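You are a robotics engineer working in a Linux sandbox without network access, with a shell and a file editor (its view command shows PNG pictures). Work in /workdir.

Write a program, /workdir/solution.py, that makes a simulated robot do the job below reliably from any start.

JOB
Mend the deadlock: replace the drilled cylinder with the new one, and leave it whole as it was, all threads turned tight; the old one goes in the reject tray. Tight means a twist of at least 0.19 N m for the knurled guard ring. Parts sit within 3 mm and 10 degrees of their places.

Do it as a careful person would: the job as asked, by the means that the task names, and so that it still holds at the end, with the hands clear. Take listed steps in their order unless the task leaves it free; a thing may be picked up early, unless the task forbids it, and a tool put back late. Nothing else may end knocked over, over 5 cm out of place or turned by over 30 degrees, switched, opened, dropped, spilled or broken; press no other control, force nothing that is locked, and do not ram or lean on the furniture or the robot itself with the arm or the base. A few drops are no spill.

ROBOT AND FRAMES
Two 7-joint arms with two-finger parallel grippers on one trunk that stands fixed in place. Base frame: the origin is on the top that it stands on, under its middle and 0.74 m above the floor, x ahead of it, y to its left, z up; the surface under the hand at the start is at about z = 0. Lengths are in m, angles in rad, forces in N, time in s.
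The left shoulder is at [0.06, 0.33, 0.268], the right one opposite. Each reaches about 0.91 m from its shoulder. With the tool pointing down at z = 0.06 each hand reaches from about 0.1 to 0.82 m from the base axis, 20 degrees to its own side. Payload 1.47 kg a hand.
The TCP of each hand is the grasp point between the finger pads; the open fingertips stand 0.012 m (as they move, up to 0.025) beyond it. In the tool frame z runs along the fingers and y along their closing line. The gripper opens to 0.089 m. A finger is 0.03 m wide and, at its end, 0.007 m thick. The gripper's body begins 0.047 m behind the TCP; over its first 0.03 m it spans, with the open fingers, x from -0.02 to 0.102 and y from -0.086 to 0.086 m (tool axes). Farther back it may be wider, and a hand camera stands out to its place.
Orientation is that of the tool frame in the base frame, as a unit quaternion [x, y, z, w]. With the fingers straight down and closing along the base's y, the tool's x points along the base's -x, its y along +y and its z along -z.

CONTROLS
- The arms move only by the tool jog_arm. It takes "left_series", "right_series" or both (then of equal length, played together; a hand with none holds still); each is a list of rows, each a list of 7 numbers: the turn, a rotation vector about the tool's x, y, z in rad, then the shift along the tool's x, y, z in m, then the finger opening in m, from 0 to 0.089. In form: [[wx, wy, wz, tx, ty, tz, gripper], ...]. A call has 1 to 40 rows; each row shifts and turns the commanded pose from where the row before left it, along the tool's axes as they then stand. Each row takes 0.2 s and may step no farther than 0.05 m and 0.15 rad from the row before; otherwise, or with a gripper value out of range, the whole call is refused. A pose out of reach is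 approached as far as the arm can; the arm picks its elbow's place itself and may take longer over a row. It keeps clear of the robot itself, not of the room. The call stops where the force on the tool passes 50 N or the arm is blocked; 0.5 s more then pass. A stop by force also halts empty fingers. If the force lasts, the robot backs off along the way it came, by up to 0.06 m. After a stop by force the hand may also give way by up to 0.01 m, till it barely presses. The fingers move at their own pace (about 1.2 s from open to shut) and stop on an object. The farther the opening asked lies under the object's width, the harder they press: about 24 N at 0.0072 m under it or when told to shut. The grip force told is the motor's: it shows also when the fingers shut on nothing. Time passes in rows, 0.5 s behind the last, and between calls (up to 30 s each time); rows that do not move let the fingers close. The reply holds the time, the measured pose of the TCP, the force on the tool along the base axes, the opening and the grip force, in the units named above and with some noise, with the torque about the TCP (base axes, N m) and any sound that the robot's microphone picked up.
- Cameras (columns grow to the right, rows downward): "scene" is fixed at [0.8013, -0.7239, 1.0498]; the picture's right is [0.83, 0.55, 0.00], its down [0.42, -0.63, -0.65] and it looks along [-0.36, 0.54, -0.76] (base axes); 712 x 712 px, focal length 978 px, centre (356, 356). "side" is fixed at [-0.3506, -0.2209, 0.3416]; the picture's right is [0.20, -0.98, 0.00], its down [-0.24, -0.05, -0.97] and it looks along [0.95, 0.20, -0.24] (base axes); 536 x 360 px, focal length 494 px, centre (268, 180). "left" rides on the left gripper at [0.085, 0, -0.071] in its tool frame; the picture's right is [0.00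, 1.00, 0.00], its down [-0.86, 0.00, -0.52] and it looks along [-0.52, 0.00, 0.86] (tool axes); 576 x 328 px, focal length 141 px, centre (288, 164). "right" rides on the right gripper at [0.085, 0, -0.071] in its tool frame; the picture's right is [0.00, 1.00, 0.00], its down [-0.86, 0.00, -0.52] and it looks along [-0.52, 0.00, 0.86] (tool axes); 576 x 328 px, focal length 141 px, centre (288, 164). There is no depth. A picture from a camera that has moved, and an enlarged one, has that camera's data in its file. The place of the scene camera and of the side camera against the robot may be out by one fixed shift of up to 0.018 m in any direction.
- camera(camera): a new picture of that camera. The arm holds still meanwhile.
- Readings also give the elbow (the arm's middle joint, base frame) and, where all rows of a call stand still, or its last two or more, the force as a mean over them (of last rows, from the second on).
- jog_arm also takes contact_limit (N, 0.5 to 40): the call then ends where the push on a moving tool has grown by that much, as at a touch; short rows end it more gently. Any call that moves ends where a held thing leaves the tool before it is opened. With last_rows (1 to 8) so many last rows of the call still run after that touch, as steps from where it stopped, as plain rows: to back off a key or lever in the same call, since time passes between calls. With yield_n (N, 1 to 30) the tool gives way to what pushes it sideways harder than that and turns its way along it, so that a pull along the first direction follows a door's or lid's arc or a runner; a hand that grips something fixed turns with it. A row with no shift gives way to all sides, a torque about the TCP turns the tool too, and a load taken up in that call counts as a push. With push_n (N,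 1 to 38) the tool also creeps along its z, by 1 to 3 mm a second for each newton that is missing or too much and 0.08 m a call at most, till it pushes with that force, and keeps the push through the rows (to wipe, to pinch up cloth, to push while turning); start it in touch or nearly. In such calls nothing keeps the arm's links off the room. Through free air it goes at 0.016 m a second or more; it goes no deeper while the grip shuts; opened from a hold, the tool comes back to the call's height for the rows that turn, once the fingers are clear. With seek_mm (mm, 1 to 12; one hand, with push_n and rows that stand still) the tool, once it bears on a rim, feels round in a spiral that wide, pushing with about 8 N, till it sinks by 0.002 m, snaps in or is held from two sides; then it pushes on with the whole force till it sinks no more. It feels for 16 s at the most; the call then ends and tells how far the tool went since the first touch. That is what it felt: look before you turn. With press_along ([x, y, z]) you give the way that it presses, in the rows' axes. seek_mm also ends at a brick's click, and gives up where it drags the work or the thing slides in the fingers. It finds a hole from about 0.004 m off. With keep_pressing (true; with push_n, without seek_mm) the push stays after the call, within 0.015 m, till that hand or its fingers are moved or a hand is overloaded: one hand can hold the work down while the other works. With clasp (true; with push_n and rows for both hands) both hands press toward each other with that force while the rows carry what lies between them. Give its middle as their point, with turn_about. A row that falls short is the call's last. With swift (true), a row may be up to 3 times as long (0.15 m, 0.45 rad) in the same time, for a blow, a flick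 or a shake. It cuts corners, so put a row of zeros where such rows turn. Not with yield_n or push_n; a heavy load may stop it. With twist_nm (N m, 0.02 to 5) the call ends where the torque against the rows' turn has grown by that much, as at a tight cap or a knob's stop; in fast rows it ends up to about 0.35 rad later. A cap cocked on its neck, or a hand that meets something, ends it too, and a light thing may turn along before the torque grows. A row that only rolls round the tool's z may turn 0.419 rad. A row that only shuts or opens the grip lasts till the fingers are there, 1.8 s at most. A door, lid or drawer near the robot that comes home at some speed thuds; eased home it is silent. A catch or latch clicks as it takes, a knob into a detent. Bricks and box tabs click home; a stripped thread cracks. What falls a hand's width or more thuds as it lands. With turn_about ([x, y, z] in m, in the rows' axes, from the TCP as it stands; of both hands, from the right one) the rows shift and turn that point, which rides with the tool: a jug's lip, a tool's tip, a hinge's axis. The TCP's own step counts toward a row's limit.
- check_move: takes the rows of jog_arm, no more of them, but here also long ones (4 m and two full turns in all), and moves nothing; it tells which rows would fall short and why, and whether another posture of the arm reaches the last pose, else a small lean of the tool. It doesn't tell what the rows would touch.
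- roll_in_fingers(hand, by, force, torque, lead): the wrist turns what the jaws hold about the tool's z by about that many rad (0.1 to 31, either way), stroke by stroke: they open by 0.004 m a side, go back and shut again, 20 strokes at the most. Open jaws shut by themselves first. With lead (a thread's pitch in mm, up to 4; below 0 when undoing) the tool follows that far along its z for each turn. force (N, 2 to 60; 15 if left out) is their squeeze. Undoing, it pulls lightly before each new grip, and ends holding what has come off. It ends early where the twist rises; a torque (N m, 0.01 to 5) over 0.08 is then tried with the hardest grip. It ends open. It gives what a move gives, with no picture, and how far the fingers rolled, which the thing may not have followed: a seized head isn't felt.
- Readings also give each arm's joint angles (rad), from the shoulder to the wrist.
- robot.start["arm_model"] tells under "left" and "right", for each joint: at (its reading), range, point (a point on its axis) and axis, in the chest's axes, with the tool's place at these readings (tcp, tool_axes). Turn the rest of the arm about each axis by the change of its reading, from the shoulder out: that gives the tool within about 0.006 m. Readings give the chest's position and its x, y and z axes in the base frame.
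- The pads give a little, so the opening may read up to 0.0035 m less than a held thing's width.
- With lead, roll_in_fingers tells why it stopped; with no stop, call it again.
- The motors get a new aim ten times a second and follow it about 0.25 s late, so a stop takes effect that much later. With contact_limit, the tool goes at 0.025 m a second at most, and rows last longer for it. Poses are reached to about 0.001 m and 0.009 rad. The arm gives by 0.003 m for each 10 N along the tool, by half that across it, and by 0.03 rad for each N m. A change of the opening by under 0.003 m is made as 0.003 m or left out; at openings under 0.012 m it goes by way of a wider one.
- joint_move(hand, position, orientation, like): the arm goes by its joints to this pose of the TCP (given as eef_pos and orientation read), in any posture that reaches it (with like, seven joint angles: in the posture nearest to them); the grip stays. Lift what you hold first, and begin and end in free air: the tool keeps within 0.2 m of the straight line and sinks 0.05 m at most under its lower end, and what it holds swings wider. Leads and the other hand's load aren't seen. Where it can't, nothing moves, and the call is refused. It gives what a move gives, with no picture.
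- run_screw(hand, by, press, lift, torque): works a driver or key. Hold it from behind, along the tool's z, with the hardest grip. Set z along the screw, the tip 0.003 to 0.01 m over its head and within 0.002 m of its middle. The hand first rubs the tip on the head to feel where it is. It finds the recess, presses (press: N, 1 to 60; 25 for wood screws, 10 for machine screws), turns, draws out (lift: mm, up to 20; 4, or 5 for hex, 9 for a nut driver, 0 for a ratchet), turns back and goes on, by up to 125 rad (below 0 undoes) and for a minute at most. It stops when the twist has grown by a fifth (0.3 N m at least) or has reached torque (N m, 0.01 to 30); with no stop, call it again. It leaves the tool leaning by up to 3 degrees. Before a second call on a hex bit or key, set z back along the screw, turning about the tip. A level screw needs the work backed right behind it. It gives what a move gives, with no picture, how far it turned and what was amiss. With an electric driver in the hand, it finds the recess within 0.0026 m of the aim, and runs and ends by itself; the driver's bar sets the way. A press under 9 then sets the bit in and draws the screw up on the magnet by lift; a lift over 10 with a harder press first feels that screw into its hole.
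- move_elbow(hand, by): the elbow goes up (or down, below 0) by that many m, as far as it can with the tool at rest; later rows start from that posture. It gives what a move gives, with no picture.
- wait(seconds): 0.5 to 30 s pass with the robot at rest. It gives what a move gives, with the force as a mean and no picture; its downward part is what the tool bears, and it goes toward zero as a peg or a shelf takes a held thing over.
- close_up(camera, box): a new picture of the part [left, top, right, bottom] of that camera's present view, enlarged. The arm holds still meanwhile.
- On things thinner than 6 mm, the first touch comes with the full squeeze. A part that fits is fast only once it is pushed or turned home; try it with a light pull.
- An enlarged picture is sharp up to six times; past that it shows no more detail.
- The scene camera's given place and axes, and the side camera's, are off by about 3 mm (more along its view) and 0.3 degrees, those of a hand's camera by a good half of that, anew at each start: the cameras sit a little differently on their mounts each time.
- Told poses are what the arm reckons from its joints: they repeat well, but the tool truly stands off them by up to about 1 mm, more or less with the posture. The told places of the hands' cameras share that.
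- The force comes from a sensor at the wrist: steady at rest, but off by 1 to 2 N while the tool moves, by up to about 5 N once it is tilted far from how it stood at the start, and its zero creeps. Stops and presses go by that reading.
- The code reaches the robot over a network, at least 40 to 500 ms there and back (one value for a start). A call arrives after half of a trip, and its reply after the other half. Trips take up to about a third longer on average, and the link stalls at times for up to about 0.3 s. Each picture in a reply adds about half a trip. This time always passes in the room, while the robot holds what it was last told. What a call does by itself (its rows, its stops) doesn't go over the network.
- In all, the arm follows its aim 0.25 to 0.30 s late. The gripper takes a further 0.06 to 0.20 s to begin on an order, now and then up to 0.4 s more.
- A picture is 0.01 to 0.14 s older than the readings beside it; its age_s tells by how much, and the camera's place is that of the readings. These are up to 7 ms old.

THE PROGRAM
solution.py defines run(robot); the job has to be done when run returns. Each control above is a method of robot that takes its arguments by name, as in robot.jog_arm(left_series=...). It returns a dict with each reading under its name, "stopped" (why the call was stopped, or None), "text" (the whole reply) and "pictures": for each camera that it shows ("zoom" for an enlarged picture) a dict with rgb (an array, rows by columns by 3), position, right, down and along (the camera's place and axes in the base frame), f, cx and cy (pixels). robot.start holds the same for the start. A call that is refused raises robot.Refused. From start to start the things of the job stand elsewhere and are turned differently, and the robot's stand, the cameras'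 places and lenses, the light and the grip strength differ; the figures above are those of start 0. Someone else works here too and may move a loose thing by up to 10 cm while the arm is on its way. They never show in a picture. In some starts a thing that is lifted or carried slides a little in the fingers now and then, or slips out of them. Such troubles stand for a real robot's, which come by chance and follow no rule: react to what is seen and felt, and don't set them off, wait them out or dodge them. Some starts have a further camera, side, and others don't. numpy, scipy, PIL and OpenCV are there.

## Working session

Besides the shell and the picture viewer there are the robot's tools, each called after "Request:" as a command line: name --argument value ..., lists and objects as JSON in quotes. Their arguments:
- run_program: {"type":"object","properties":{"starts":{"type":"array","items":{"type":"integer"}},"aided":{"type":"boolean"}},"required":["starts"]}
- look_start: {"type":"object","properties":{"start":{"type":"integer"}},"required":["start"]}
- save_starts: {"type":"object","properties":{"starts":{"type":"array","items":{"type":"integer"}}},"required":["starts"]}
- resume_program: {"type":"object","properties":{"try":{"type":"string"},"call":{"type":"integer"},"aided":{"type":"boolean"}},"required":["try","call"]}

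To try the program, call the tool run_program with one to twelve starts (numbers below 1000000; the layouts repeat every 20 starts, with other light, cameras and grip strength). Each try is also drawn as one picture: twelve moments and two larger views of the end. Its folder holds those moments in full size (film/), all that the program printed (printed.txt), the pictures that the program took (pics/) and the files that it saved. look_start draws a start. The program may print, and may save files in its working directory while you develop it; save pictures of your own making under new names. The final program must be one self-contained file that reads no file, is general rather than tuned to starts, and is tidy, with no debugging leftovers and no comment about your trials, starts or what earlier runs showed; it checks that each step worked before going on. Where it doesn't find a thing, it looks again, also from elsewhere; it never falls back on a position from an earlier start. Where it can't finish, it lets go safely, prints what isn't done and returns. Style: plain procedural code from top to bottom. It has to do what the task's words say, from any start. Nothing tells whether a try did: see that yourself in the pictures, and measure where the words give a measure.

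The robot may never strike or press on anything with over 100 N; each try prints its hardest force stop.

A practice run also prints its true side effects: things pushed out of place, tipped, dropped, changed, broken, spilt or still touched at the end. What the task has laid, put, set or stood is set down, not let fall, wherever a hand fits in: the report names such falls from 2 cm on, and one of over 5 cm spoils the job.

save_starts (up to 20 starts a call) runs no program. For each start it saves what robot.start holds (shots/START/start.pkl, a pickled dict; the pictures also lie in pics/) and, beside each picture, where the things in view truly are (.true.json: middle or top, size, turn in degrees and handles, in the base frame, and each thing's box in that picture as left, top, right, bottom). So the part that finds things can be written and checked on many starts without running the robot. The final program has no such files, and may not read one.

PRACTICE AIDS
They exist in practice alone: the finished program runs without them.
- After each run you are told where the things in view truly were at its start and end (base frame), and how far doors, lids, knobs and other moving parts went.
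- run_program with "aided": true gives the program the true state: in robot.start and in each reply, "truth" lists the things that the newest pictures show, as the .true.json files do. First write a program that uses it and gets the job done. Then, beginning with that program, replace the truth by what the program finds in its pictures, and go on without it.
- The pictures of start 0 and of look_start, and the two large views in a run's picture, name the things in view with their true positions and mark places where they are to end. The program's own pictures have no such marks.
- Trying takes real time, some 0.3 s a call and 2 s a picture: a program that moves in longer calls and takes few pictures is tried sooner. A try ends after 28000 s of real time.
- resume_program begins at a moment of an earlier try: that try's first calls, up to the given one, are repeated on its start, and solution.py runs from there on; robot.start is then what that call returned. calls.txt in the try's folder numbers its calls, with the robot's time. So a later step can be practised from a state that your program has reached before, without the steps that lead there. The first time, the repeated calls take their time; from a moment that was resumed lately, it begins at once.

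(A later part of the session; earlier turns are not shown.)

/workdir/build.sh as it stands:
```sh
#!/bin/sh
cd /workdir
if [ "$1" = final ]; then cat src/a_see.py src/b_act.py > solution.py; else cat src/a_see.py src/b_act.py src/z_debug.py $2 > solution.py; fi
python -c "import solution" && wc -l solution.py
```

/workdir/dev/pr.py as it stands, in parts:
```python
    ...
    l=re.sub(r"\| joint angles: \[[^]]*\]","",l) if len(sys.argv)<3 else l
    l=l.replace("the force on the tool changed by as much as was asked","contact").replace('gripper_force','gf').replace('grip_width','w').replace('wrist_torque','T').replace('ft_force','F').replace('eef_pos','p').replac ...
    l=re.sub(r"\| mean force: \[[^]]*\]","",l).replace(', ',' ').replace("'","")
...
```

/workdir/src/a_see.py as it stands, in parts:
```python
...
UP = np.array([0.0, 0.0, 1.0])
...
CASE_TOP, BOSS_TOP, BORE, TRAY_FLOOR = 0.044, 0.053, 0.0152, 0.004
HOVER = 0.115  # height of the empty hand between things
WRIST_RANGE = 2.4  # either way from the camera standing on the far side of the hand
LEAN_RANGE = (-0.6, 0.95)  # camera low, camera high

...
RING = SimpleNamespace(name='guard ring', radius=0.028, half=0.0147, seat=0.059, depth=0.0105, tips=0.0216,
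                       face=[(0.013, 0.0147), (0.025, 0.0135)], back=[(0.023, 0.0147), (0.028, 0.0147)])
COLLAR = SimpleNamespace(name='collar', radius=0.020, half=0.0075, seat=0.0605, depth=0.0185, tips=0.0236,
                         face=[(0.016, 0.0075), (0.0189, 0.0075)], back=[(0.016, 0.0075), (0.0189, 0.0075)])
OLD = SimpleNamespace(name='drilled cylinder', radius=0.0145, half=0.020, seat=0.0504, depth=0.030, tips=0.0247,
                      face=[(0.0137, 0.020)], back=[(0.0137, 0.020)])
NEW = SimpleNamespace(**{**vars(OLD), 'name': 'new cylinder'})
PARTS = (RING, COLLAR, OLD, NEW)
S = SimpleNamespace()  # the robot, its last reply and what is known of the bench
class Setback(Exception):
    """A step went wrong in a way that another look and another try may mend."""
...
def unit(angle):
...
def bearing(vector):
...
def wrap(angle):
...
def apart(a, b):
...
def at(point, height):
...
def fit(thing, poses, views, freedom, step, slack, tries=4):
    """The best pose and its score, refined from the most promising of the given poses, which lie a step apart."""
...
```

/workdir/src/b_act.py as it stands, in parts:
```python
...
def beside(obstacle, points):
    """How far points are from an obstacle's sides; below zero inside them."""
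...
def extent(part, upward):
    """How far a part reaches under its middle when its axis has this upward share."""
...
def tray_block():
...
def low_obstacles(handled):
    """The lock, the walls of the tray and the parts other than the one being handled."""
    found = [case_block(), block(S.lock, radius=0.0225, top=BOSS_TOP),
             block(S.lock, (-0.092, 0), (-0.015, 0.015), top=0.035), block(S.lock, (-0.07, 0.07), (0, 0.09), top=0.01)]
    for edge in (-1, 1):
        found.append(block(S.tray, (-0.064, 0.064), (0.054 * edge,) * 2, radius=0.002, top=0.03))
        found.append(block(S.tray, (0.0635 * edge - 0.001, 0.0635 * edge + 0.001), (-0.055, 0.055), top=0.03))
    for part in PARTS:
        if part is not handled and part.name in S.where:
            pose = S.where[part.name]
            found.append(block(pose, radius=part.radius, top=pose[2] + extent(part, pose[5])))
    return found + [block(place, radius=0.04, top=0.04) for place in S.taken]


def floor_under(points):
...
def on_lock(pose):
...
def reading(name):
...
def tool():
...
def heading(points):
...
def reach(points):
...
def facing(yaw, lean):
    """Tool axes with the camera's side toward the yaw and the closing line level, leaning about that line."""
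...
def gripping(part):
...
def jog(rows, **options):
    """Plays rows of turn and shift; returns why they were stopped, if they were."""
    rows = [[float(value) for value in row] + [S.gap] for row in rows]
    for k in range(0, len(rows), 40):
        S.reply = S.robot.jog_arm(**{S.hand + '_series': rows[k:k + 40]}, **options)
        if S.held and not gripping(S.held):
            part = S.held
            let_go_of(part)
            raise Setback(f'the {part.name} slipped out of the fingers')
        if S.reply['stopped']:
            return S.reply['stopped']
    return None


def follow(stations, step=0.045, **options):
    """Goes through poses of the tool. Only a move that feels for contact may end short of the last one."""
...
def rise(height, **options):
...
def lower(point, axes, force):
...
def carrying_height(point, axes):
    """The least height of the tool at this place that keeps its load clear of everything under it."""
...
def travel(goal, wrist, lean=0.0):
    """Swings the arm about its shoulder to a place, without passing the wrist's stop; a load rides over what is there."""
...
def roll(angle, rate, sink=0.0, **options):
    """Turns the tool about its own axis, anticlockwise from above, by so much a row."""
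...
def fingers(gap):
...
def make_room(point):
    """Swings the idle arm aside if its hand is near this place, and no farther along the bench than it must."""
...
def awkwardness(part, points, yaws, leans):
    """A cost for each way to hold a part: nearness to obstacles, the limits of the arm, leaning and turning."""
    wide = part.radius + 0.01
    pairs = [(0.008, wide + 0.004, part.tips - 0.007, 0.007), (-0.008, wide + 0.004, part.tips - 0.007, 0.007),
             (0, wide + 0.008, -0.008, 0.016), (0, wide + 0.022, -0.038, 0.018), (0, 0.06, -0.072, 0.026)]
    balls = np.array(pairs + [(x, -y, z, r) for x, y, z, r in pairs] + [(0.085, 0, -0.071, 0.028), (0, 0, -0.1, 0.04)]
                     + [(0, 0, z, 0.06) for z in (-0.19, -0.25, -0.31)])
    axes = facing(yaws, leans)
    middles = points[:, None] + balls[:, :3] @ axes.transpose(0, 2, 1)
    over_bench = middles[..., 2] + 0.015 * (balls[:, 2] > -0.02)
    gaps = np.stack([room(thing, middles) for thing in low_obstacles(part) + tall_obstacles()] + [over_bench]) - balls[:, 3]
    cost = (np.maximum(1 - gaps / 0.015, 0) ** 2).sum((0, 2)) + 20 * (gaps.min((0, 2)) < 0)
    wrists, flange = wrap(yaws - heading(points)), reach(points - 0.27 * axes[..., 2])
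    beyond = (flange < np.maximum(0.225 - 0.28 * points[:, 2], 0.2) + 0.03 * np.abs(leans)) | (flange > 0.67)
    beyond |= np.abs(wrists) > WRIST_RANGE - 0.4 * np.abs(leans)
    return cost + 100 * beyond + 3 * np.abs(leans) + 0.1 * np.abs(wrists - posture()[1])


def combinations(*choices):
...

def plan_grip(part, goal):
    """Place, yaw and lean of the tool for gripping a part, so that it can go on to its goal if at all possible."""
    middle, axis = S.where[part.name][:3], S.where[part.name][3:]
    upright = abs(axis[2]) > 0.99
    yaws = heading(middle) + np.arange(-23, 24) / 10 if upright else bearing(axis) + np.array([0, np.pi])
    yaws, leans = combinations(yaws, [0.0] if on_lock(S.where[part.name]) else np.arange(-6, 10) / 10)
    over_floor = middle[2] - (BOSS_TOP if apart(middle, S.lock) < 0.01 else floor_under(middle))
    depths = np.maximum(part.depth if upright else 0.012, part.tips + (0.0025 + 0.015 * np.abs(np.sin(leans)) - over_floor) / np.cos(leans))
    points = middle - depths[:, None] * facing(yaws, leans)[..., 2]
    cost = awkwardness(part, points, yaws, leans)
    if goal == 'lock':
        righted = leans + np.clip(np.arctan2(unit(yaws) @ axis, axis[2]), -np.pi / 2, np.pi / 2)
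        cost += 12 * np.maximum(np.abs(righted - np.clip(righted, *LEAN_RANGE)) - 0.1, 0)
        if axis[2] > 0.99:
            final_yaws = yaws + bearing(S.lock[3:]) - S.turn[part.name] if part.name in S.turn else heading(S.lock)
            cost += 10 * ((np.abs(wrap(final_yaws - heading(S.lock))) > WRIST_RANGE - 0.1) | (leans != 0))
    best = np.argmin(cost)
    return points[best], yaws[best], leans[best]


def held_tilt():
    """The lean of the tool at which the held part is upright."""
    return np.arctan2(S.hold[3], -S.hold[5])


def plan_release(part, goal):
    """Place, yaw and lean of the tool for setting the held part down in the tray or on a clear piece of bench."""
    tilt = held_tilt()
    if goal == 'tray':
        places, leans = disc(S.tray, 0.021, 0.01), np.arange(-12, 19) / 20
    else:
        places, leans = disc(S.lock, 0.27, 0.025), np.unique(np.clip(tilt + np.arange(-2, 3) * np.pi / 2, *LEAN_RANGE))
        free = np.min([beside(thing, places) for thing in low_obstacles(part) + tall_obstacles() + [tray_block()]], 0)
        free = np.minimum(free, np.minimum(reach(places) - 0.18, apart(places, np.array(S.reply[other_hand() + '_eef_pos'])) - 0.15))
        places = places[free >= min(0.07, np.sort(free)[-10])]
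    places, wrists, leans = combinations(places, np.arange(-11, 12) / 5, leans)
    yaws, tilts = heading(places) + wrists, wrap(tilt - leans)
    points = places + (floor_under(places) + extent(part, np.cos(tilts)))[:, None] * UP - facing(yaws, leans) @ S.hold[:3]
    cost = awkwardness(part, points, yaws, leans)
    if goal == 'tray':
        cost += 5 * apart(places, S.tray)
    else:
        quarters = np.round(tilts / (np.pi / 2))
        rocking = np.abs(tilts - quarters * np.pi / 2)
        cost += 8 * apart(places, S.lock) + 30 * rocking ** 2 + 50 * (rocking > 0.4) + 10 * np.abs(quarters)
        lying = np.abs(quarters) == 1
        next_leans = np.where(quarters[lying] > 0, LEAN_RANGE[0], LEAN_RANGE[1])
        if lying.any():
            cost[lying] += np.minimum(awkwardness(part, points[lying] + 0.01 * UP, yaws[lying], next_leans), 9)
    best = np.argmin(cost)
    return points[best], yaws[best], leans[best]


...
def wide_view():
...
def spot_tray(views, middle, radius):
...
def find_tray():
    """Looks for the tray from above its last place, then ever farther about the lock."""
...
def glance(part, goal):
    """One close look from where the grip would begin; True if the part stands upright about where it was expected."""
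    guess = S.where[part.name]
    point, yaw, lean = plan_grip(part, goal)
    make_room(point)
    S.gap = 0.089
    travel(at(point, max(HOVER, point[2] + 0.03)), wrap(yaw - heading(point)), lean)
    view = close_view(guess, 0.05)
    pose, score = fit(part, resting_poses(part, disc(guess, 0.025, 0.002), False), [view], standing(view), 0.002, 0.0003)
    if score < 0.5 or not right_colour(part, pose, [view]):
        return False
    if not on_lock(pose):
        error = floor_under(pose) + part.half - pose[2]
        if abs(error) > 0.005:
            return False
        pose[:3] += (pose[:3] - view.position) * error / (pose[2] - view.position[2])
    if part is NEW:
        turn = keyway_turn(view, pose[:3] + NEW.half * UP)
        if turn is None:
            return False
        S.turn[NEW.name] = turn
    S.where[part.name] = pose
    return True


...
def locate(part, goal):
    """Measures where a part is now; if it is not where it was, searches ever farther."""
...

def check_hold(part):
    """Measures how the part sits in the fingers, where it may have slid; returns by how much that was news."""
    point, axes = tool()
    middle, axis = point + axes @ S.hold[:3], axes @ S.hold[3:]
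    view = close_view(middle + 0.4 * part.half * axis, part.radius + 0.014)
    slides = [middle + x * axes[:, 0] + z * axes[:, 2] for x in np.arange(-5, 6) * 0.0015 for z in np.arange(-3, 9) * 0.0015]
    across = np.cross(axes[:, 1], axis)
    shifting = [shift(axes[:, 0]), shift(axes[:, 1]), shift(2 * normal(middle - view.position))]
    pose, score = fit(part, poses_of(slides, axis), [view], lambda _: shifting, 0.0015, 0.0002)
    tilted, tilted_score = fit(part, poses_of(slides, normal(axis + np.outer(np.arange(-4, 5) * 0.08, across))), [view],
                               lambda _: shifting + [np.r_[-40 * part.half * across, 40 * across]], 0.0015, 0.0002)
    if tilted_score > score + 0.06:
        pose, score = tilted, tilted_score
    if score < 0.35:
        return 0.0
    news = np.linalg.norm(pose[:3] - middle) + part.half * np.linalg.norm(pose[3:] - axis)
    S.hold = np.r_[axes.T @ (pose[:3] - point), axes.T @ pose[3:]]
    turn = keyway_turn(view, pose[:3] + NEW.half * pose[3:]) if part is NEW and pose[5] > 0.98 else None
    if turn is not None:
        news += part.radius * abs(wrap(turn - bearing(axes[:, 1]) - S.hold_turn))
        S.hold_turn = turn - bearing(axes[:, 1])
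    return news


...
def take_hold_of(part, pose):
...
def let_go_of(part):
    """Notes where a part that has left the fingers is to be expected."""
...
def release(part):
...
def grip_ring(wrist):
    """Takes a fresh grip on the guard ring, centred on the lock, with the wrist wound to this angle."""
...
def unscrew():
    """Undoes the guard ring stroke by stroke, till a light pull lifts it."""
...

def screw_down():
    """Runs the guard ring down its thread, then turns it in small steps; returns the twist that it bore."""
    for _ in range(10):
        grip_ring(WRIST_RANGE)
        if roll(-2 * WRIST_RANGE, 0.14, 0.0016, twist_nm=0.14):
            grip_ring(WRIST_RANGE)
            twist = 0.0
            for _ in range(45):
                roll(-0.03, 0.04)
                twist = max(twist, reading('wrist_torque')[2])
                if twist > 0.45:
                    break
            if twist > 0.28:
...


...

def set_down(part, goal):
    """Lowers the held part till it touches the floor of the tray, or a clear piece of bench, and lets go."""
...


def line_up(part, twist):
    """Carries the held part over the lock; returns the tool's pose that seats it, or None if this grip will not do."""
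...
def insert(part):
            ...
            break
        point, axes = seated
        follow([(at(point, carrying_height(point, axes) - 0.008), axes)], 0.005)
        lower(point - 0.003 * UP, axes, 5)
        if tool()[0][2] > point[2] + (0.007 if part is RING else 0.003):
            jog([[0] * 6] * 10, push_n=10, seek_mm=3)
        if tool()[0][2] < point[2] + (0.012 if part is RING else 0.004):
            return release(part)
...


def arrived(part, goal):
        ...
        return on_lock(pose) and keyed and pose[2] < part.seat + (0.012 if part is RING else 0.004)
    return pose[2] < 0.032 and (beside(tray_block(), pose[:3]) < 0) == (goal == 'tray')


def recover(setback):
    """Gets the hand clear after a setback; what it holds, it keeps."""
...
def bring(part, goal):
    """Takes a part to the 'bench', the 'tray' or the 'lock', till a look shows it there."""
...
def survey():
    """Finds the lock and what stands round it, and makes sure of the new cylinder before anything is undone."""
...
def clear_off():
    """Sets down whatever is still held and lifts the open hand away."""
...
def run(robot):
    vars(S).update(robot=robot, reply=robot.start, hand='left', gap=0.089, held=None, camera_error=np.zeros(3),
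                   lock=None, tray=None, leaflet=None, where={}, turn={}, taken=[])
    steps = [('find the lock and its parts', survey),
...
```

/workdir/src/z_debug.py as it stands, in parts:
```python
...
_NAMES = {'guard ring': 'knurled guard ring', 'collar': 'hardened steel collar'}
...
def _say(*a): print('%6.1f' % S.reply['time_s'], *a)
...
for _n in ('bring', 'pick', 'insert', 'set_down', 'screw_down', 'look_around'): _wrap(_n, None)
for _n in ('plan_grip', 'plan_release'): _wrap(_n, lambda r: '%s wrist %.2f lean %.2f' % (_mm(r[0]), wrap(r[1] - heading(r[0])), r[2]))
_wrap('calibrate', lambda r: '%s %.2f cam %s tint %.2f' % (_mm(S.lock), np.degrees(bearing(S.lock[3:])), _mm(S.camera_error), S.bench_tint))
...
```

```bash
cd /workdir && for s in 0 1 7 9 10 12 13 15 16 18 19; do echo == $s; awk '/INSERT/{p=1; print} p&&/contact_limit.: 5|push_n|check_hold news/{print} p&&/fit glance/{print; p=0}' runs/011_start$s/printed.txt | sed 's/Tz.*q7 [-0-9.]*//; s/stopped in row [0-9]* ([a-z]* hand): //; s/the force on the tool changed by as much as was asked/TOUCH/' | cut -c1-250; done
```

```text
== 0
 152.3 INSERT new cylinder
 155.5    check_hold news 0.7 hold [ 0.2  0.6 29.4] tilt -0.3
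 159.3  jog r 7 {'contact_limit': 5} [450.3 -50.4  79.8] F [-0.4, -0.2, -2.0]  TOUCH
 163.0   fit glance new cylinder s=0.69 [449.9 -49.7  51.7] dir 0.0 tilt 0.0 ERR [-0.2 -0.2  1.7] yaw -1.0 tilt 0 n=503 0.1s
 201.2 INSERT collar
 207.7   fit glance collar s=0.07 [ 561.8 -167.   -10.5] dir 0.0 tilt 0.0 ERR [-17.2 -15.  -18.5] yaw -6.0 tilt 0 n=489 0.2s
 232.5 INSERT collar
 234.7    check_hold news 0.7 hold [ 0.8  0.2 18.8] tilt 0.1
 238.5  jog r 7 {'contact_limit': 5} [452.1 -50.6  79. ] F [-0.5, -0.7, 0.4]  TOUCH
 241.9   fit glance collar s=0.71 [451.3 -50.2  60.2] dir 0.0 tilt 0.0 ERR [ 1.3 -0.2 -0.8] yaw 5.0 tilt 0 n=503 0.2s
 252.7 INSERT guard ring
 254.9    check_hold news 0.5 hold [-0.   0.4 10.7] tilt 0.1
 258.6  jog r 8 {'contact_limit': 5} [450.6 -50.4  73.6] F [-0.1, 0.0, -2.1]  TOUCH
 262.3   fit glance guard ring s=0.64 [450.4 -50.2  63.1] dir 0.0 tilt 0.0 ERR [ 0.4 -0.2  0.1] yaw -4.0 tilt 0 n=503 0.1s
== 1
 160.2 INSERT new cylinder
 163.7    check_hold news 2.9 hold [-1.  -0.3 31.3] tilt 0.3
 165.4    check_hold news 0.3 hold [-0.9 -0.4 31.4] tilt 0.3
 169.4  jog r 7 {'contact_limit': 5} [ 283.7 -211.9   81.8] F [-0.2, 0.3, -2.0]  TOUCH
 173.3   fit glance new cylinder s=0.61 [ 283.5 -211.8   50.7] dir 0.0 tilt 0.0 ERR [0.4 0.2 0.7] yaw -46.0 tilt 0 n=503 0.1s
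 184.7 INSERT collar
 187.6    check_hold news 0.7 hold [-0.2 -0.6 20.1] tilt -0.1
 191.6  jog r 6 {'contact_limit': 5} [ 283.2 -212.7   80.1] F [-0.1, 0.2, -1.0]  TOUCH
 195.5   fit glance collar s=0.58 [ 282.2 -212.2   60. ] dir 0.0 tilt 0.0 ERR [-0.8 -0.2 -1. ] yaw -49.0 tilt 0 n=503 0.1s
 206.9 INSERT guard ring
 209.4    check_hold news 0.9 hold [ 0.5 -0.7 10.8] tilt -0.1
 213.3  jog r 8 {'contact_limit': 5} [ 283.  -212.6   78. ] F [-0.3, 0.5, -2.6]  TOUCH
 218.5  jog r 10 {'push_n': 10, 'seek_mm': 3} [ 282.4 -212.7   73.7] F [0.7, 0.4, -3.0]  the right tool went since the first touch: [-0.0012, 0.0, -0.0036] | it sank and bears again, or is held from two sides
 223.0   fit glance guard ring s=0.73 [ 282.6 -211.8   63.7] dir 0.0 tilt 0.0 ERR [-0.4  0.2  0.7] yaw -51.0 tilt 0 n=503 0.2s
== 7
 161.3 INSERT new cylinder
 166.4    check_hold news 1.6 hold [ 0.9 -0.1 28.9] tilt -0.1
 168.2    check_hold news 0.8 hold [ 0.8 -0.  29.3] tilt -0.1
 171.4  jog r 7 {'contact_limit': 5} [ 282.9 -211.4  100.4] F [0.4, -0.4, -1.6]  TOUCH
 174.8  jog r 10 {'push_n': 10, 'seek_mm': 3} [ 283.1 -212.    79. ] F [0.3, 0.1, -1.5]  the right tool went since the first touch: [0.0, -0.0008, -0.0216] | it sank and bears again, or is held from two sides
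 178.9   fit glance new cylinder s=0.68 [ 284.5 -212.1   50.7] dir 0.0 tilt 0.0 ERR [ 1.4 -0.1  0.7] yaw -46.0 tilt 0 n=503 0.2s
 191.1 INSERT collar
 193.7    check_hold news 0.5 hold [ 0.2  0.  17.8] tilt 0.0
 197.7  jog r 6 {'contact_limit': 5} [ 284.  -211.7   78. ] F [0.6, 0.0, 0.7]  TOUCH
 201.5   fit glance collar s=0.79 [ 283.3 -212.1   60.5] dir 0.0 tilt 0.0 ERR [ 0.3 -0.1 -0.5] yaw -43.0 tilt 0 n=503 0.1s
 213.0 INSERT guard ring
 216.0    check_hold news 0.9 hold [ 1.2 -0.2 11.6] tilt -0.2
 220.1  jog r 8 {'contact_limit': 5} [ 282.6 -212.    74.9] F [0.7, 0.2, -2.5]  TOUCH
 224.3   fit glance guard ring s=0.72 [ 283.7 -212.1   63.1] dir 0.0 tilt 0.0 ERR [ 0.7 -0.1  0.1] yaw -41.0 tilt 0 n=503 0.1s
== 9
 180.3 INSERT new cylinder
 183.3    check_hold news 1.1 hold [-0.4 -0.1 30.9] tilt -0.1
 187.5  jog r 7 {'contact_limit': 5} [ 354.  -282.4   81.2] F [0.2, 0.2, -1.8]  TOUCH
 191.5   fit glance new cylinder s=0.54 [ 354.2 -282.5   51.1] dir 0.0 tilt 0.0 ERR [0.2 0.4 1.1] yaw -46.0 tilt 0 n=503 0.2s
 204.8 INSERT collar
 207.4    check_hold news 0.5 hold [-0.3 -0.2 20.1] tilt 0.1
 211.6  jog r 6 {'contact_limit': 5} [ 353.8 -283.2   79.7] F [-0.1, 0.2, 0.8]  TOUCH
 215.7   fit glance collar s=0.50 [ 353.7 -283.3   60.3] dir 0.0 tilt 0.0 ERR [-0.3 -0.3 -0.7] yaw -50.0 tilt 0 n=503 0.2s
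 251.2 INSERT guard ring
 253.7    check_hold news 0.7 hold [-0.2  0.6 10.9] tilt 0.2
 257.9  jog r 8 {'contact_limit': 5} [ 353.2 -282.6   73.9] F [1.1, 0.4, -2.7]  TOUCH
 262.1   fit glance guard ring s=0.66 [ 353.5 -282.9   63.4] dir 0.0 tilt 0.0 ERR [-0.5  0.1  0.4] yaw -150.0 tilt 0 n=503 0.1s
== 10
 291.4 INSERT new cylinder
 295.6    check_hold news 2.4 hold [-0.5  0.1 14.6] tilt -104.4
 327.0 INSERT new cylinder
 330.2    check_hold news 8.3 hold [ 0.3 -0.5 17.6] tilt 61.9
 342.3   fit glance new cylinder s=0.63 [325.  -25.2  21.3] dir 0.0 tilt 0.0 ERR [-0.8 -0.7  1.3] yaw 8.0 tilt 0 n=489 0.1s
 351.4 INSERT new cylinder
 359.1    check_hold news 1.4 hold [ 0.6  0.5 28.8] tilt -0.2
 363.6  jog l 7 {'contact_limit': 5} [250.  198.5  79.5] F [0.4, -0.5, -1.9]  TOUCH
 368.1   fit glance new cylinder s=0.72 [250.3 200.3  51.5] dir 0.0 tilt 0.0 ERR [-0.2  0.4  1.5] yaw -92.0 tilt 0 n=503 0.1s
 380.8 INSERT collar
 383.3    check_hold news 0.7 hold [-0.9  0.2 17.6] tilt 0.1
 387.8  jog l 6 {'contact_limit': 5} [249.9 199.9  77.8] F [-0.1, -0.6, 0.2]  TOUCH
 392.4   fit glance collar s=0.66 [250.1 199.6  60.6] dir 0.0 tilt 0.0 ERR [ 0.1 -1.4 -0.4] yaw -97.0 tilt 0 n=503 0.1s
 405.6 INSERT guard ring
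 408.7    check_hold news 0.4 hold [-1.   0.1 11. ] tilt 0.3
 413.4  jog l 8 {'contact_limit': 5} [249.9 200.5  73.9] F [2.6, -3.0, -5.5]  TOUCH
 418.6   fit glance guard ring s=0.69 [250.1 199.4  63.1] dir 0.0 tilt 0.0 ERR [ 0.1 -0.6  0.1] yaw 167.0 tilt 0 n=503 0.2s
== 12
 161.2 INSERT new cylinder
 168.0    check_hold news 1.8 hold [-1.1 -0.2 28.5] tilt 0.2
 169.5    check_hold news 0.7 hold [-1.2 -0.1 29.1] tilt 0.2
 173.1  jog l 7 {'contact_limit': 5} [249.2 250.   79.4] F [0.5, 0.0, -1.6]  TOUCH
 176.8   fit glance new cylinder s=0.57 [249.4 250.3  52.2] dir 0.0 tilt 0.0 ERR [-1.1  0.4  2.2] yaw -91.0 tilt 0 n=503 0.1s
 189.5 INSERT collar
 191.7    check_hold news 1.2 hold [-0.2 -0.9 18.8] tilt 0.2
 195.5  jog l 7 {'contact_limit': 5} [249.4 250.7  79.4] F [0.6, 0.6, 0.4]  TOUCH
 199.1   fit glance collar s=0.64 [249.9 250.7  60.6] dir 0.0 tilt 0.0 ERR [-0.1  0.7 -0.4] yaw -93.0 tilt 0 n=503 0.1s
 211.3 INSERT guard ring
 213.5    check_hold news 1.0 hold [-0.1 -0.8 11. ] tilt -0.1
 217.3  jog l 8 {'contact_limit': 5} [249.8 250.3  72.6] F [3.4, -1.7, -6.6]  TOUCH
 222.2   fit glance guard ring s=0.64 [250.5 250.4  63.5] dir 0.0 tilt 0.0 ERR [0.5 0.4 0.5] yaw -95.0 tilt 0 n=503 0.1s
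== 13
 201.8 INSERT new cylinder
 203.5    check_hold news 1.4 hold [-0.3  0.1 30. ] tilt -11.8
 211.2   fit glance new cylinder s=0.66 [174.7 -25.8  20.6] dir 0.0 tilt 0.0 ERR [0.2 0.1 0.6] yaw -87.0 tilt 0 n=489 0.1s
 219.1 INSERT new cylinder
 221.7    check_hold news 0.4 hold [ 0.2  0.3 29.8] tilt -0.0
 225.9  jog l 7 {'contact_limit': 5} [249.5 150.4  79.9] F [-0.6, -0.2, -1.5]  TOUCH
 230.0   fit glance new cylinder s=0.63 [250.8 150.2  51.4] dir 0.0 tilt 0.0 ERR [1.3 0.2 1.4] yaw -90.0 tilt 0 n=503 0.1s
 242.0 INSERT collar
 244.1    check_hold news 0.5 hold [ 0.4 -0.4 19.8] tilt -0.2
 248.2  jog l 6 {'contact_limit': 5} [250.  148.6  80. ] F [-0.4, -0.7, 0.9]  TOUCH
 252.6   fit glance collar s=0.70 [249.7 148.9  60.5] dir 0.0 tilt 0.0 ERR [-0.3 -0.1 -0.5] yaw -90.0 tilt 0 n=503 0.1s
 265.1 INSERT guard ring
 267.9    check_hold news 0.5 hold [ 0.5 -0.2 10.8] tilt -0.2
 271.9  jog l 8 {'contact_limit': 5} [249.8 150.2  84.2] F [-0.5, -0.6, -1.8]  TOUCH
 277.5  jog l 10 {'push_n': 10, 'seek_mm': 3} [250.6 150.3  80.5] F [0.1, -0.8, -2.3]  the left tool went since the first touch: [-0.0003, 0.0014, -0.002] | it sank and bears again, or is held from two sides
 281.6   fit glance guard ring s=0.29 [254.4 153.7  67.8] dir 0.0 tilt 0.0 ERR [ 2.4  1.7 -2.2] yaw -79.0 tilt 11 n=503 0.1s
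 322.3 INSERT guard ring
 325.3    check_hold news 0.6 hold [ 0.3 -0.5 13.5] tilt 11.5
 333.8   fit glance guard ring s=0.70 [251.2 -24.8  14.6] dir 0.0 tilt 0.0 ERR [ 0.2 -0.8 -0.4] yaw -101.0 tilt 0 n=489 0.1s
 343.2 INSERT guard ring
 345.6    check_hold news 0.6 hold [-0.1 -0.2 11.1] tilt -0.4
 349.4  jog l 8 {'contact_limit': 5} [250.  149.6  83.5] F [-0.2, -0.2, -2.2]  TOUCH
 355.9  jog l 10 {'push_n': 10, 'seek_mm': 3} [250.2 149.4  73.2] F [0.6, -1.4, -3.6]  the left tool went since the first touch: [-0.0005, 0.0005, -0.0083] | it sank and bears again, or is held from two sides
 360.8   fit glance guard ring s=0.69 [250.3 149.5  63.6] dir 0.0 tilt 0.0 ERR [ 0.3 -0.5  0.6] yaw -87.0 tilt 0 n=503 0.1s
== 15
 173.7 INSERT new cylinder
 178.8    check_hold news 1.1 hold [-0.4 -0.4 30. ] tilt -0.2
 183.4  jog l 7 {'contact_limit': 5} [250.1 148.8  80.7] F [0.0, 0.0, -1.8]  TOUCH
 187.7   fit glance new cylinder s=0.54 [250.5 148.7  51. ] dir 0.0 tilt 0.0 ERR [ 1.  -0.3  1. ] yaw -90.0 tilt 0 n=503 0.1s
 216.5 INSERT collar
 219.6    check_hold news 0.9 hold [ 0.2 -0.  17.8] tilt 0.5
 223.9  jog l 6 {'contact_limit': 5} [250.3 149.7  78.2] F [-0.2, -0.1, 0.4]  TOUCH
 228.2   fit glance collar s=0.59 [250.7 150.   60.3] dir 0.0 tilt 0.0 ERR [ 0.7 -0.  -0.7] yaw -92.0 tilt 0 n=503 0.2s
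 240.9 INSERT guard ring
 243.5    check_hold news 0.9 hold [-0.3 -0.7 10.4] tilt 0.0
 248.0  jog l 8 {'contact_limit': 5} [250.3 149.1  73.5] F [0.7, -1.2, -3.2]  TOUCH
 252.7   fit glance guard ring s=0.66 [250.5 149.6  63.5] dir 0.0 tilt 0.0 ERR [ 0.5 -0.4  0.5] yaw -83.0 tilt 0 n=503 0.1s
== 16
 153.5 INSERT new cylinder
 156.4    check_hold news 1.1 hold [-0.8 -0.4 29.1] tilt -0.3
 160.3  jog r 7 {'contact_limit': 5} [ 283.8 -210.9   79.9] F [0.1, -0.1, -1.7]  TOUCH
 164.0   fit glance new cylinder s=0.72 [ 283.4 -211.3   51.2] dir 0.0 tilt 0.0 ERR [0.3 0.7 1.2] yaw -48.0 tilt 0 n=503 0.1s
 175.3 INSERT collar
 178.2    check_hold news 0.7 hold [ 0.5 -0.6 18.7] tilt 0.4
 181.8  jog r 6 {'contact_limit': 5} [ 283.7 -212.5   78.9] F [-0.2, -0.2, 0.3]  TOUCH
 185.6   fit glance collar s=0.71 [ 283.5 -211.4   60.6] dir 0.0 tilt 0.0 ERR [-0.5  0.6 -0.4] yaw -39.0 tilt 0 n=503 0.1s
 196.7 INSERT guard ring
 199.3    check_hold news 0.2 hold [ 0.1 -0.2 10.3] tilt 0.3
 203.2  jog r 8 {'contact_limit': 5} [ 283.1 -211.6   75.7] F [-0.7, -0.3, -1.0]  TOUCH
 206.9   fit glance guard ring s=0.71 [ 282.5 -212.1   63.3] dir 0.0 tilt 0.0 ERR [-0.5 -0.1  0.3] yaw -49.0 tilt 0 n=503 0.1s
== 18
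 161.2 INSERT new cylinder
 167.2    check_hold news 1.4 hold [-0.7 -0.2 28.9] tilt -0.1
 170.7  jog l 7 {'contact_limit': 5} [250.  249.6  79.8] F [0.3, 0.8, -2.1]  TOUCH
 174.2   fit glance new cylinder s=0.59 [250.8 249.8  51.5] dir 0.0 tilt 0.0 ERR [ 0.3 -0.2  1.5] yaw -90.0 tilt 0 n=503 0.1s
 184.7 INSERT collar
 186.7    check_hold news 1.1 hold [ 0.7 -0.4 19. ] tilt 0.1
 190.2  jog l 6 {'contact_limit': 5} [250.7 250.9  79.4] F [-0.3, 0.8, 0.1]  TOUCH
 193.7   fit glance collar s=0.63 [251.1 251.   59.8] dir 0.0 tilt 0.0 ERR [ 0.1  1.  -1.2] yaw -90.0 tilt 0 n=503 0.1s
 204.4 INSERT guard ring
 209.7   fit glance guard ring s=0.23 [246.5 251.8  45.6] dir 0.0 tilt 0.0 ERR [  3.5  51.8 -13.4] yaw 162.0 tilt 0 n=503 0.2s
 237.4 INSERT guard ring
 238.8    check_hold news 0.6 hold [-0.7  0.5 10.2] tilt 0.1
 242.2  jog l 8 {'contact_limit': 5} [250.  250.5  81.1] F [0.6, 0.4, -2.1]  TOUCH
 247.5  jog l 10 {'push_n': 10, 'seek_mm': 3} [250.3 250.8  72.5] F [1.4, -0.1, -3.4]  the left tool went since the first touch: [-0.0002, 0.0007, -0.0079] | it sank and bears again, or is held from two sides
 251.4   fit glance guard ring s=0.63 [250.5 250.3  63.4] dir 0.0 tilt 0.0 ERR [0.5 0.3 0.4] yaw 173.0 tilt 0 n=503 0.1s
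== 19
 153.8 INSERT new cylinder
 155.5    check_hold news 0.8 hold [ 0.3  0.  29.7] tilt -6.0
 162.8   fit glance new cylinder s=0.69 [124.8  99.6  19.9] dir 0.0 tilt 0.0 ERR [-0.8 -1.  -0.1] yaw 66.0 tilt 0 n=489 0.1s
 170.7 INSERT new cylinder
 176.2    check_hold news 1.1 hold [ 1.6 -0.2 29.9] tilt -0.1
 180.0  jog l 7 {'contact_limit': 5} [251.5 149.8  80.4] F [0.6, -0.2, -1.7]  TOUCH
 183.7   fit glance new cylinder s=0.64 [248.9 149.   51.7] dir 0.0 tilt 0.0 ERR [-0.6 -1.   1.7] yaw -91.0 tilt 0 n=503 0.1s
 194.5 INSERT collar
 196.9    check_hold news 0.7 hold [-0.6 -0.2 19.2] tilt -0.3
 200.9  jog l 7 {'contact_limit': 5} [249.1 148.5  79.4] F [0.6, 0.5, 0.4]  TOUCH
 204.5   fit glance collar s=0.72 [250.3 148.4  59.9] dir 0.0 tilt 0.0 ERR [ 1.3 -0.6 -1.1] yaw -94.0 tilt 0 n=503 0.1s
 215.7 INSERT guard ring
 218.0    check_hold news 0.4 hold [1.1 0.3 8.6] tilt -0.1
 221.4  jog l 8 {'contact_limit': 5} [250.9 149.2  80.9] F [1.0, 0.5, -2.2]  TOUCH
 227.5  jog l 10 {'push_n': 10, 'seek_mm': 3} [250.7 149.4  71.6] F [1.1, -0.9, -2.2]  the left tool went since the first touch: [-0.0007, 0.0008, -0.0091] | it sank and bears again, or is held from two sides
 231.4   fit glance guard ring s=0.71 [249.9 149.5  63.5] dir 0.0 tilt 0.0 ERR [-0.1 -0.5  0.5] yaw -84.0 tilt 0 n=503 0.2s
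```

```bash
cd /workdir && cp src/b_act.py /tmp/b_act_v1.py && python - <<'EOF'
a=open('src/a_see.py').read()
a=a.replace("""HOVER = 0.115  # height of the empty hand between things
""","""HOVER = 0.115  # height of the empty hand between things
PLAY = 0.007  # between each open finger and a part
""")
open('src/a_see.py','w').write(a)
b=open('src/b_act.py').read()
def rep(x,y,n=1):
    global b
    assert b.count(x)>=1, x
    if n: assert b.count(x)==n, (b.count(x), x)
    b=b.replace(x,y)
rep("if part is not handled and part.name in S.where:","if part.name != handled.name and part.name in S.where:")
rep("    wide = part.radius + 0.01\n","    wide = part.radius + PLAY\n")
rep("+ 20 * (gaps.min((0, 2)) < 0)","+ BLOCKED * (gaps.min((0, 2)) < 0)")
rep("return cost + 100 * beyond","return cost + 3 * BLOCKED * beyond")
old=b[b.index("def plan_grip("):b.index("def held_tilt(")]
new='''def plan_grip(part, goal):
    """Place, yaw and lean of the tool for a grip that lets a part go on to its goal, and whether the way is blocked."""
    middle, axis = S.where[part.name][:3], S.where[part.name][3:]
    upright, seated = abs(axis[2]) > 0.99, on_lock(S.where[part.name])
    yaws = heading(middle) + np.arange(-23, 24) / 10 if upright else bearing(axis) + np.array([0, np.pi])
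    yaws, leans, offsets = combinations(yaws, [0.0] if seated else np.arange(-6, 10) / 10, [0.0] if seated else [0, -0.005, 0.005])
    over_floor = middle[2] - (BOSS_TOP if apart(middle, S.lock) < 0.01 else floor_under(middle))
    depths = np.maximum(part.depth if upright else 0.012, part.tips + (0.0025 + 0.015 * np.abs(np.sin(leans)) - over_floor) / np.cos(leans))
    points = middle - depths[:, None] * facing(yaws, leans)[..., 2] + offsets[:, None] * unit(yaws)
    hindrance = awkwardness(part, points, yaws, leans)
    for place, yaw in S.balked:
        hindrance += BLOCKED * (apart(place, middle) < 0.015) * (np.abs(np.sin(yaws - yaw)) < 0.3)
    cost = hindrance + 3 * (offsets != 0)
    if goal == 'lock':
        righted = leans + np.clip(np.arctan2(unit(yaws) @ axis, axis[2]), -np.pi / 2, np.pi / 2)
        cost += 12 * np.maximum(np.abs(righted - np.clip(righted, *LEAN_RANGE)) - 0.1, 0)
        if axis[2] > 0.99:
            final_yaws = yaws + bearing(S.lock[3:]) - S.turn[part.name] if part.name in S.turn else heading(S.lock)
            cost += 10 * ((np.abs(wrap(final_yaws - heading(S.lock))) > WRIST_RANGE - 0.1) | (leans != 0))
    best = np.argmin(cost)
    return points[best], yaws[best], leans[best], hindrance[best] > BLOCKED


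'''
rep(old,new)
rep("""        cost += 8 * apart(places, S.lock) + 30 * rocking ** 2""","""        cost += 8 * apart(places, S.lock) + 10 * np.maximum(np.abs(reach(places) - 0.42) - 0.1, 0)
        cost += 30 * rocking ** 2""")
rep("    point, yaw, lean = plan_grip(part, goal)\n    make_room(point)","    point, yaw, lean, _ = plan_grip(part, goal)\n    make_room(point)")
rep("if score < 0.5 or not right_colour","if score < 0.43 or not right_colour")
rep("""    let_go_of(part)
    fingers(2 * part.radius + 0.02)""","""    let_go_of(part)
    fingers(2 * (part.radius + PLAY))""")
old=b[b.index("def screw_down("):b.index("def set_down(")]
new='''def tighten():
    """Turns the guard ring on in small steps till it keeps bearing well over the twist asked; returns the most it bore."""
    grip_ring(WRIST_RANGE)
    twists = [0.0, 0.0]
    for _ in range(45):
        roll(-0.03, 0.04)
        twists = sorted(twists + [reading('wrist_torque')[2]])
        if twists[-3] > 1.6 * TIGHT or twists[-1] > 2.4 * TIGHT:
            break
    return twists[-1]


def screw_down():
    """Runs the guard ring down its thread stroke by stroke and tightens it; returns the twist that it bore."""
    for _ in range(10):
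        grip_ring(WRIST_RANGE)
        if roll(-2 * WRIST_RANGE, 0.14, 0.0016, twist_nm=0.14):
            twist = tighten()
            if twist > 1.5 * TIGHT:
                fingers(0.072)
                rise(HOVER)
                return twist
    raise Setback('the guard ring does not take its thread')


def grip(part, goal):
    """Grips a part by its round sides; one that lies hemmed in is pinched as a plain lump, any way that the fingers fit."""
    pose = S.where[part.name]
    point, yaw, lean, blocked = plan_grip(part, goal)
    if blocked and abs(pose[5]) <= 0.99:
        part = SimpleNamespace(name=part.name, radius=np.hypot(part.radius, part.half), half=extent(part, pose[5]), depth=0.0, tips=0.025)
        pose = S.where[part.name] = np.r_[pose[:3], UP]
        point, yaw, lean, _ = plan_grip(part, 'bench')
    S.gap = 2 * (part.radius + PLAY)
    travel(at(point, max(HOVER, point[2] + 0.03)), wrap(yaw - heading(point)), lean)
    if lower(point, facing(yaw, lean), 6) and tool()[0][2] > point[2] + 0.004:
        S.balked.append((pose, yaw))
        raise Setback(f'the fingers met something on their way to the {part.name}')
    fingers(2 * part.radius - 0.015 if part in PARTS else 0.0)
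    if part not in PARTS:
        part.radius = max(reading('grip_width'), 0.015) / 2
    if not gripping(part):
        raise Setback(f'the fingers did not find the {part.name}')
    take_hold_of(part, pose)


def pick(part, goal):
    seated = on_lock(S.where[part.name])
    if seated and part is RING:
        unscrew()
    else:
        grip(part, goal)
    if rise(carrying_height(*tool()), **({'contact_limit': 20} if seated else {})):
        release(S.held)
        raise Setback(f'the {part.name} is stuck')


'''
rep(old,new)
rep("""    check_hold(part)
    axes = facing(yaw, lean)""","""    if part in PARTS:
        check_hold(part)
    axes = facing(yaw, lean)""")
rep("""        point, axes = seated
        follow(""","""        point, axes = seated
        low_enough = point[2] + (0.007 if part is RING else 0.0035)
        follow(""")
rep("""        if tool()[0][2] > point[2] + (0.007 if part is RING else 0.003):
""","""        if tool()[0][2] > low_enough:
""")
rep("if tool()[0][2] < point[2] + (0.012 if part is RING else 0.004):","if tool()[0][2] <= low_enough:")
rep("""    return pose[2] < 0.032 and (beside(tray_block(), pose[:3]) < 0) == (goal == 'tray')
""","""    if goal == 'tray' and pose[2] < 0.032 and not spot_tray([wide_view()], S.tray, 0.14):
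        find_tray()
    return pose[2] < 0.032 and (beside(tray_block(), pose[:3]) < 0) == (goal == 'tray')
""")
rep("""            if goal == 'lock':
                insert(part)
            else:
                set_down(part, goal)
""","""            if goal == 'lock' and S.held is part:
                insert(part)
            else:
                set_down(S.held, 'tray' if goal == 'tray' else 'bench')
""")
rep("turn={}, taken=[])","turn={}, taken=[], balked=[])")
open('src/b_act.py','w').write(b)
a=open('src/a_see.py').read()
a=a.replace("""PLAY = 0.007""","""TIGHT = 0.19  # N m
BLOCKED = 40  # the cost of a pose of the hand that runs into something
PLAY = 0.007""")
open('src/a_see.py','w').write(a)
z=open('src/z_debug.py').read()
z=z.replace("wrap(r[1] - heading(r[0])), r[2]))","wrap(r[1] - heading(r[0])), r[2]) + (' BLOCKED' if len(r) > 3 and r[3] else ''))")
open('src/z_debug.py','w').write(z)
EOF
cat > dev/x_drop.py <<'EOF'


# ================= scenario: drop parts in awkward ways, and recover them till they are held ready over the lock
import os
class _Ready(Exception): pass
def _truth(part):
    t = _T.get(_NAMES.get(part.name, part.name)); return t and (t.get('centre'), t.get('yaw'), t.get('tilt'))
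def _drop(part, rng):
    kind = rng.choice(['case', 'gap', 'top', 'free', 'tray', 'boss'], p=[.3, .15, .15, .2, .1, .1])
    u, v = S.lock[3:], np.cross(UP, S.lock[3:])
    if kind == 'case':
        a, c = (rng.uniform(-.06, .1), -.065 - rng.uniform(-.005, .03)) if rng.random() < .6 else (.095 + rng.uniform(-.005, .03), rng.uniform(-.06, .04))
    elif kind == 'gap': a, c = rng.uniform(-.12, -.09), rng.uniform(-.05, .03)
    elif kind == 'top': a, c = rng.uniform(-.05, .08), rng.uniform(-.06, -.04)
    elif kind == 'tray': a, c = rng.uniform(-.22, -.16), rng.uniform(-.03, .03)
    elif kind == 'boss': a, c = rng.uniform(-.012, .012), rng.uniform(-.02, 0)
    else: a, c = rng.uniform(-.05, .12), rng.uniform(-.17, -.12)
    spot = S.lock[:3] + a * u + c * v
    for _ in range(50):
        wrist, lean = rng.uniform(-1.9, 1.9), rng.choice([rng.uniform(-.55, -.3), rng.uniform(.4, .9), rng.uniform(.7, .9)])
        axes = facing(heading(spot) + wrist, lean); point = at(spot, 0.05) - axes @ S.hold[:3]; point[2] = carrying_height(point, axes)
        if awkwardness(part, point[None], np.array([heading(spot) + wrist]), np.array([lean]))[0] < 15: break
    else: wrist, lean = 0.0, 0.0; point = at(spot, .11)
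    _say('DROP', part.name, kind, 'u %.3f v %.3f lean %.2f' % (a, c, lean))
    make_room(point) if False else None
    travel(point, wrist, lean)
    let_go_of(part); fingers(2 * part.radius + 0.016); rise(HOVER + 0.02)
def _cycle(part, rng, drop=True):
    global insert
    real = insert
    def fake(p):
        if line_up(p, 0.0) is None: return set_down(p, 'bench')
        raise _Ready()
    insert = fake
    global arrived
    real_arrived = arrived
    arrived = lambda p, g: False if g == 'lock' else real_arrived(p, g)
    t0 = S.reply['time_s']
    try: bring(part, 'lock')
    except _Ready: _say('READY', part.name, 'after %.0f s' % (S.reply['time_s'] - t0), _truth(part))
    finally: insert = real; arrived = real_arrived
def _scenario(robot):
    vars(S).update(robot=robot, reply=robot.start, hand='left', gap=0.089, held=None, camera_error=np.zeros(3), lock=None, tray=None, leaflet=None, where={}, turn={}, taken=[], balked=[])
    seed = int(abs(robot.start['left_eef_pos'][0] * 1e4 + robot.start['right_eef_pos'][1] * 3e4 + robot.start['left_eef_pos'][2] * 7e4))
    rng = np.random.default_rng(seed)
    survey()
    part = _WHICH[seed % len(_WHICH)]
    if part is not NEW: bring(RING, 'bench')
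    if part in (COLLAR, OLD): bring(COLLAR, 'bench')
    if part is OLD: pick(OLD, 'tray')
    else: _cycle(part, rng)
    while S.reply['time_s'] < _UNTIL:
        try: _drop(part, rng)
        except Setback as s: recover(s)
        try:
            if part is OLD:
                bring(OLD, 'tray'); _say('READY', part.name, _truth(part))
                while not S.held:
                    try: pick(OLD, 'tray')
                    except Setback as s: recover(s); locate(OLD, 'tray')
                part = S.held if False else part
            else: _cycle(part, rng)
        except Unfinished as e:
            _say('FAILED', e, _truth(part)); break
    clear_off()
_WHICH = [NEW, NEW, RING, COLLAR, NEW, RING, COLLAR]; _UNTIL = 450
_run = _scenario
EOF
./build.sh dev dev/x_drop.py
```

```text
1202 solution.py
```

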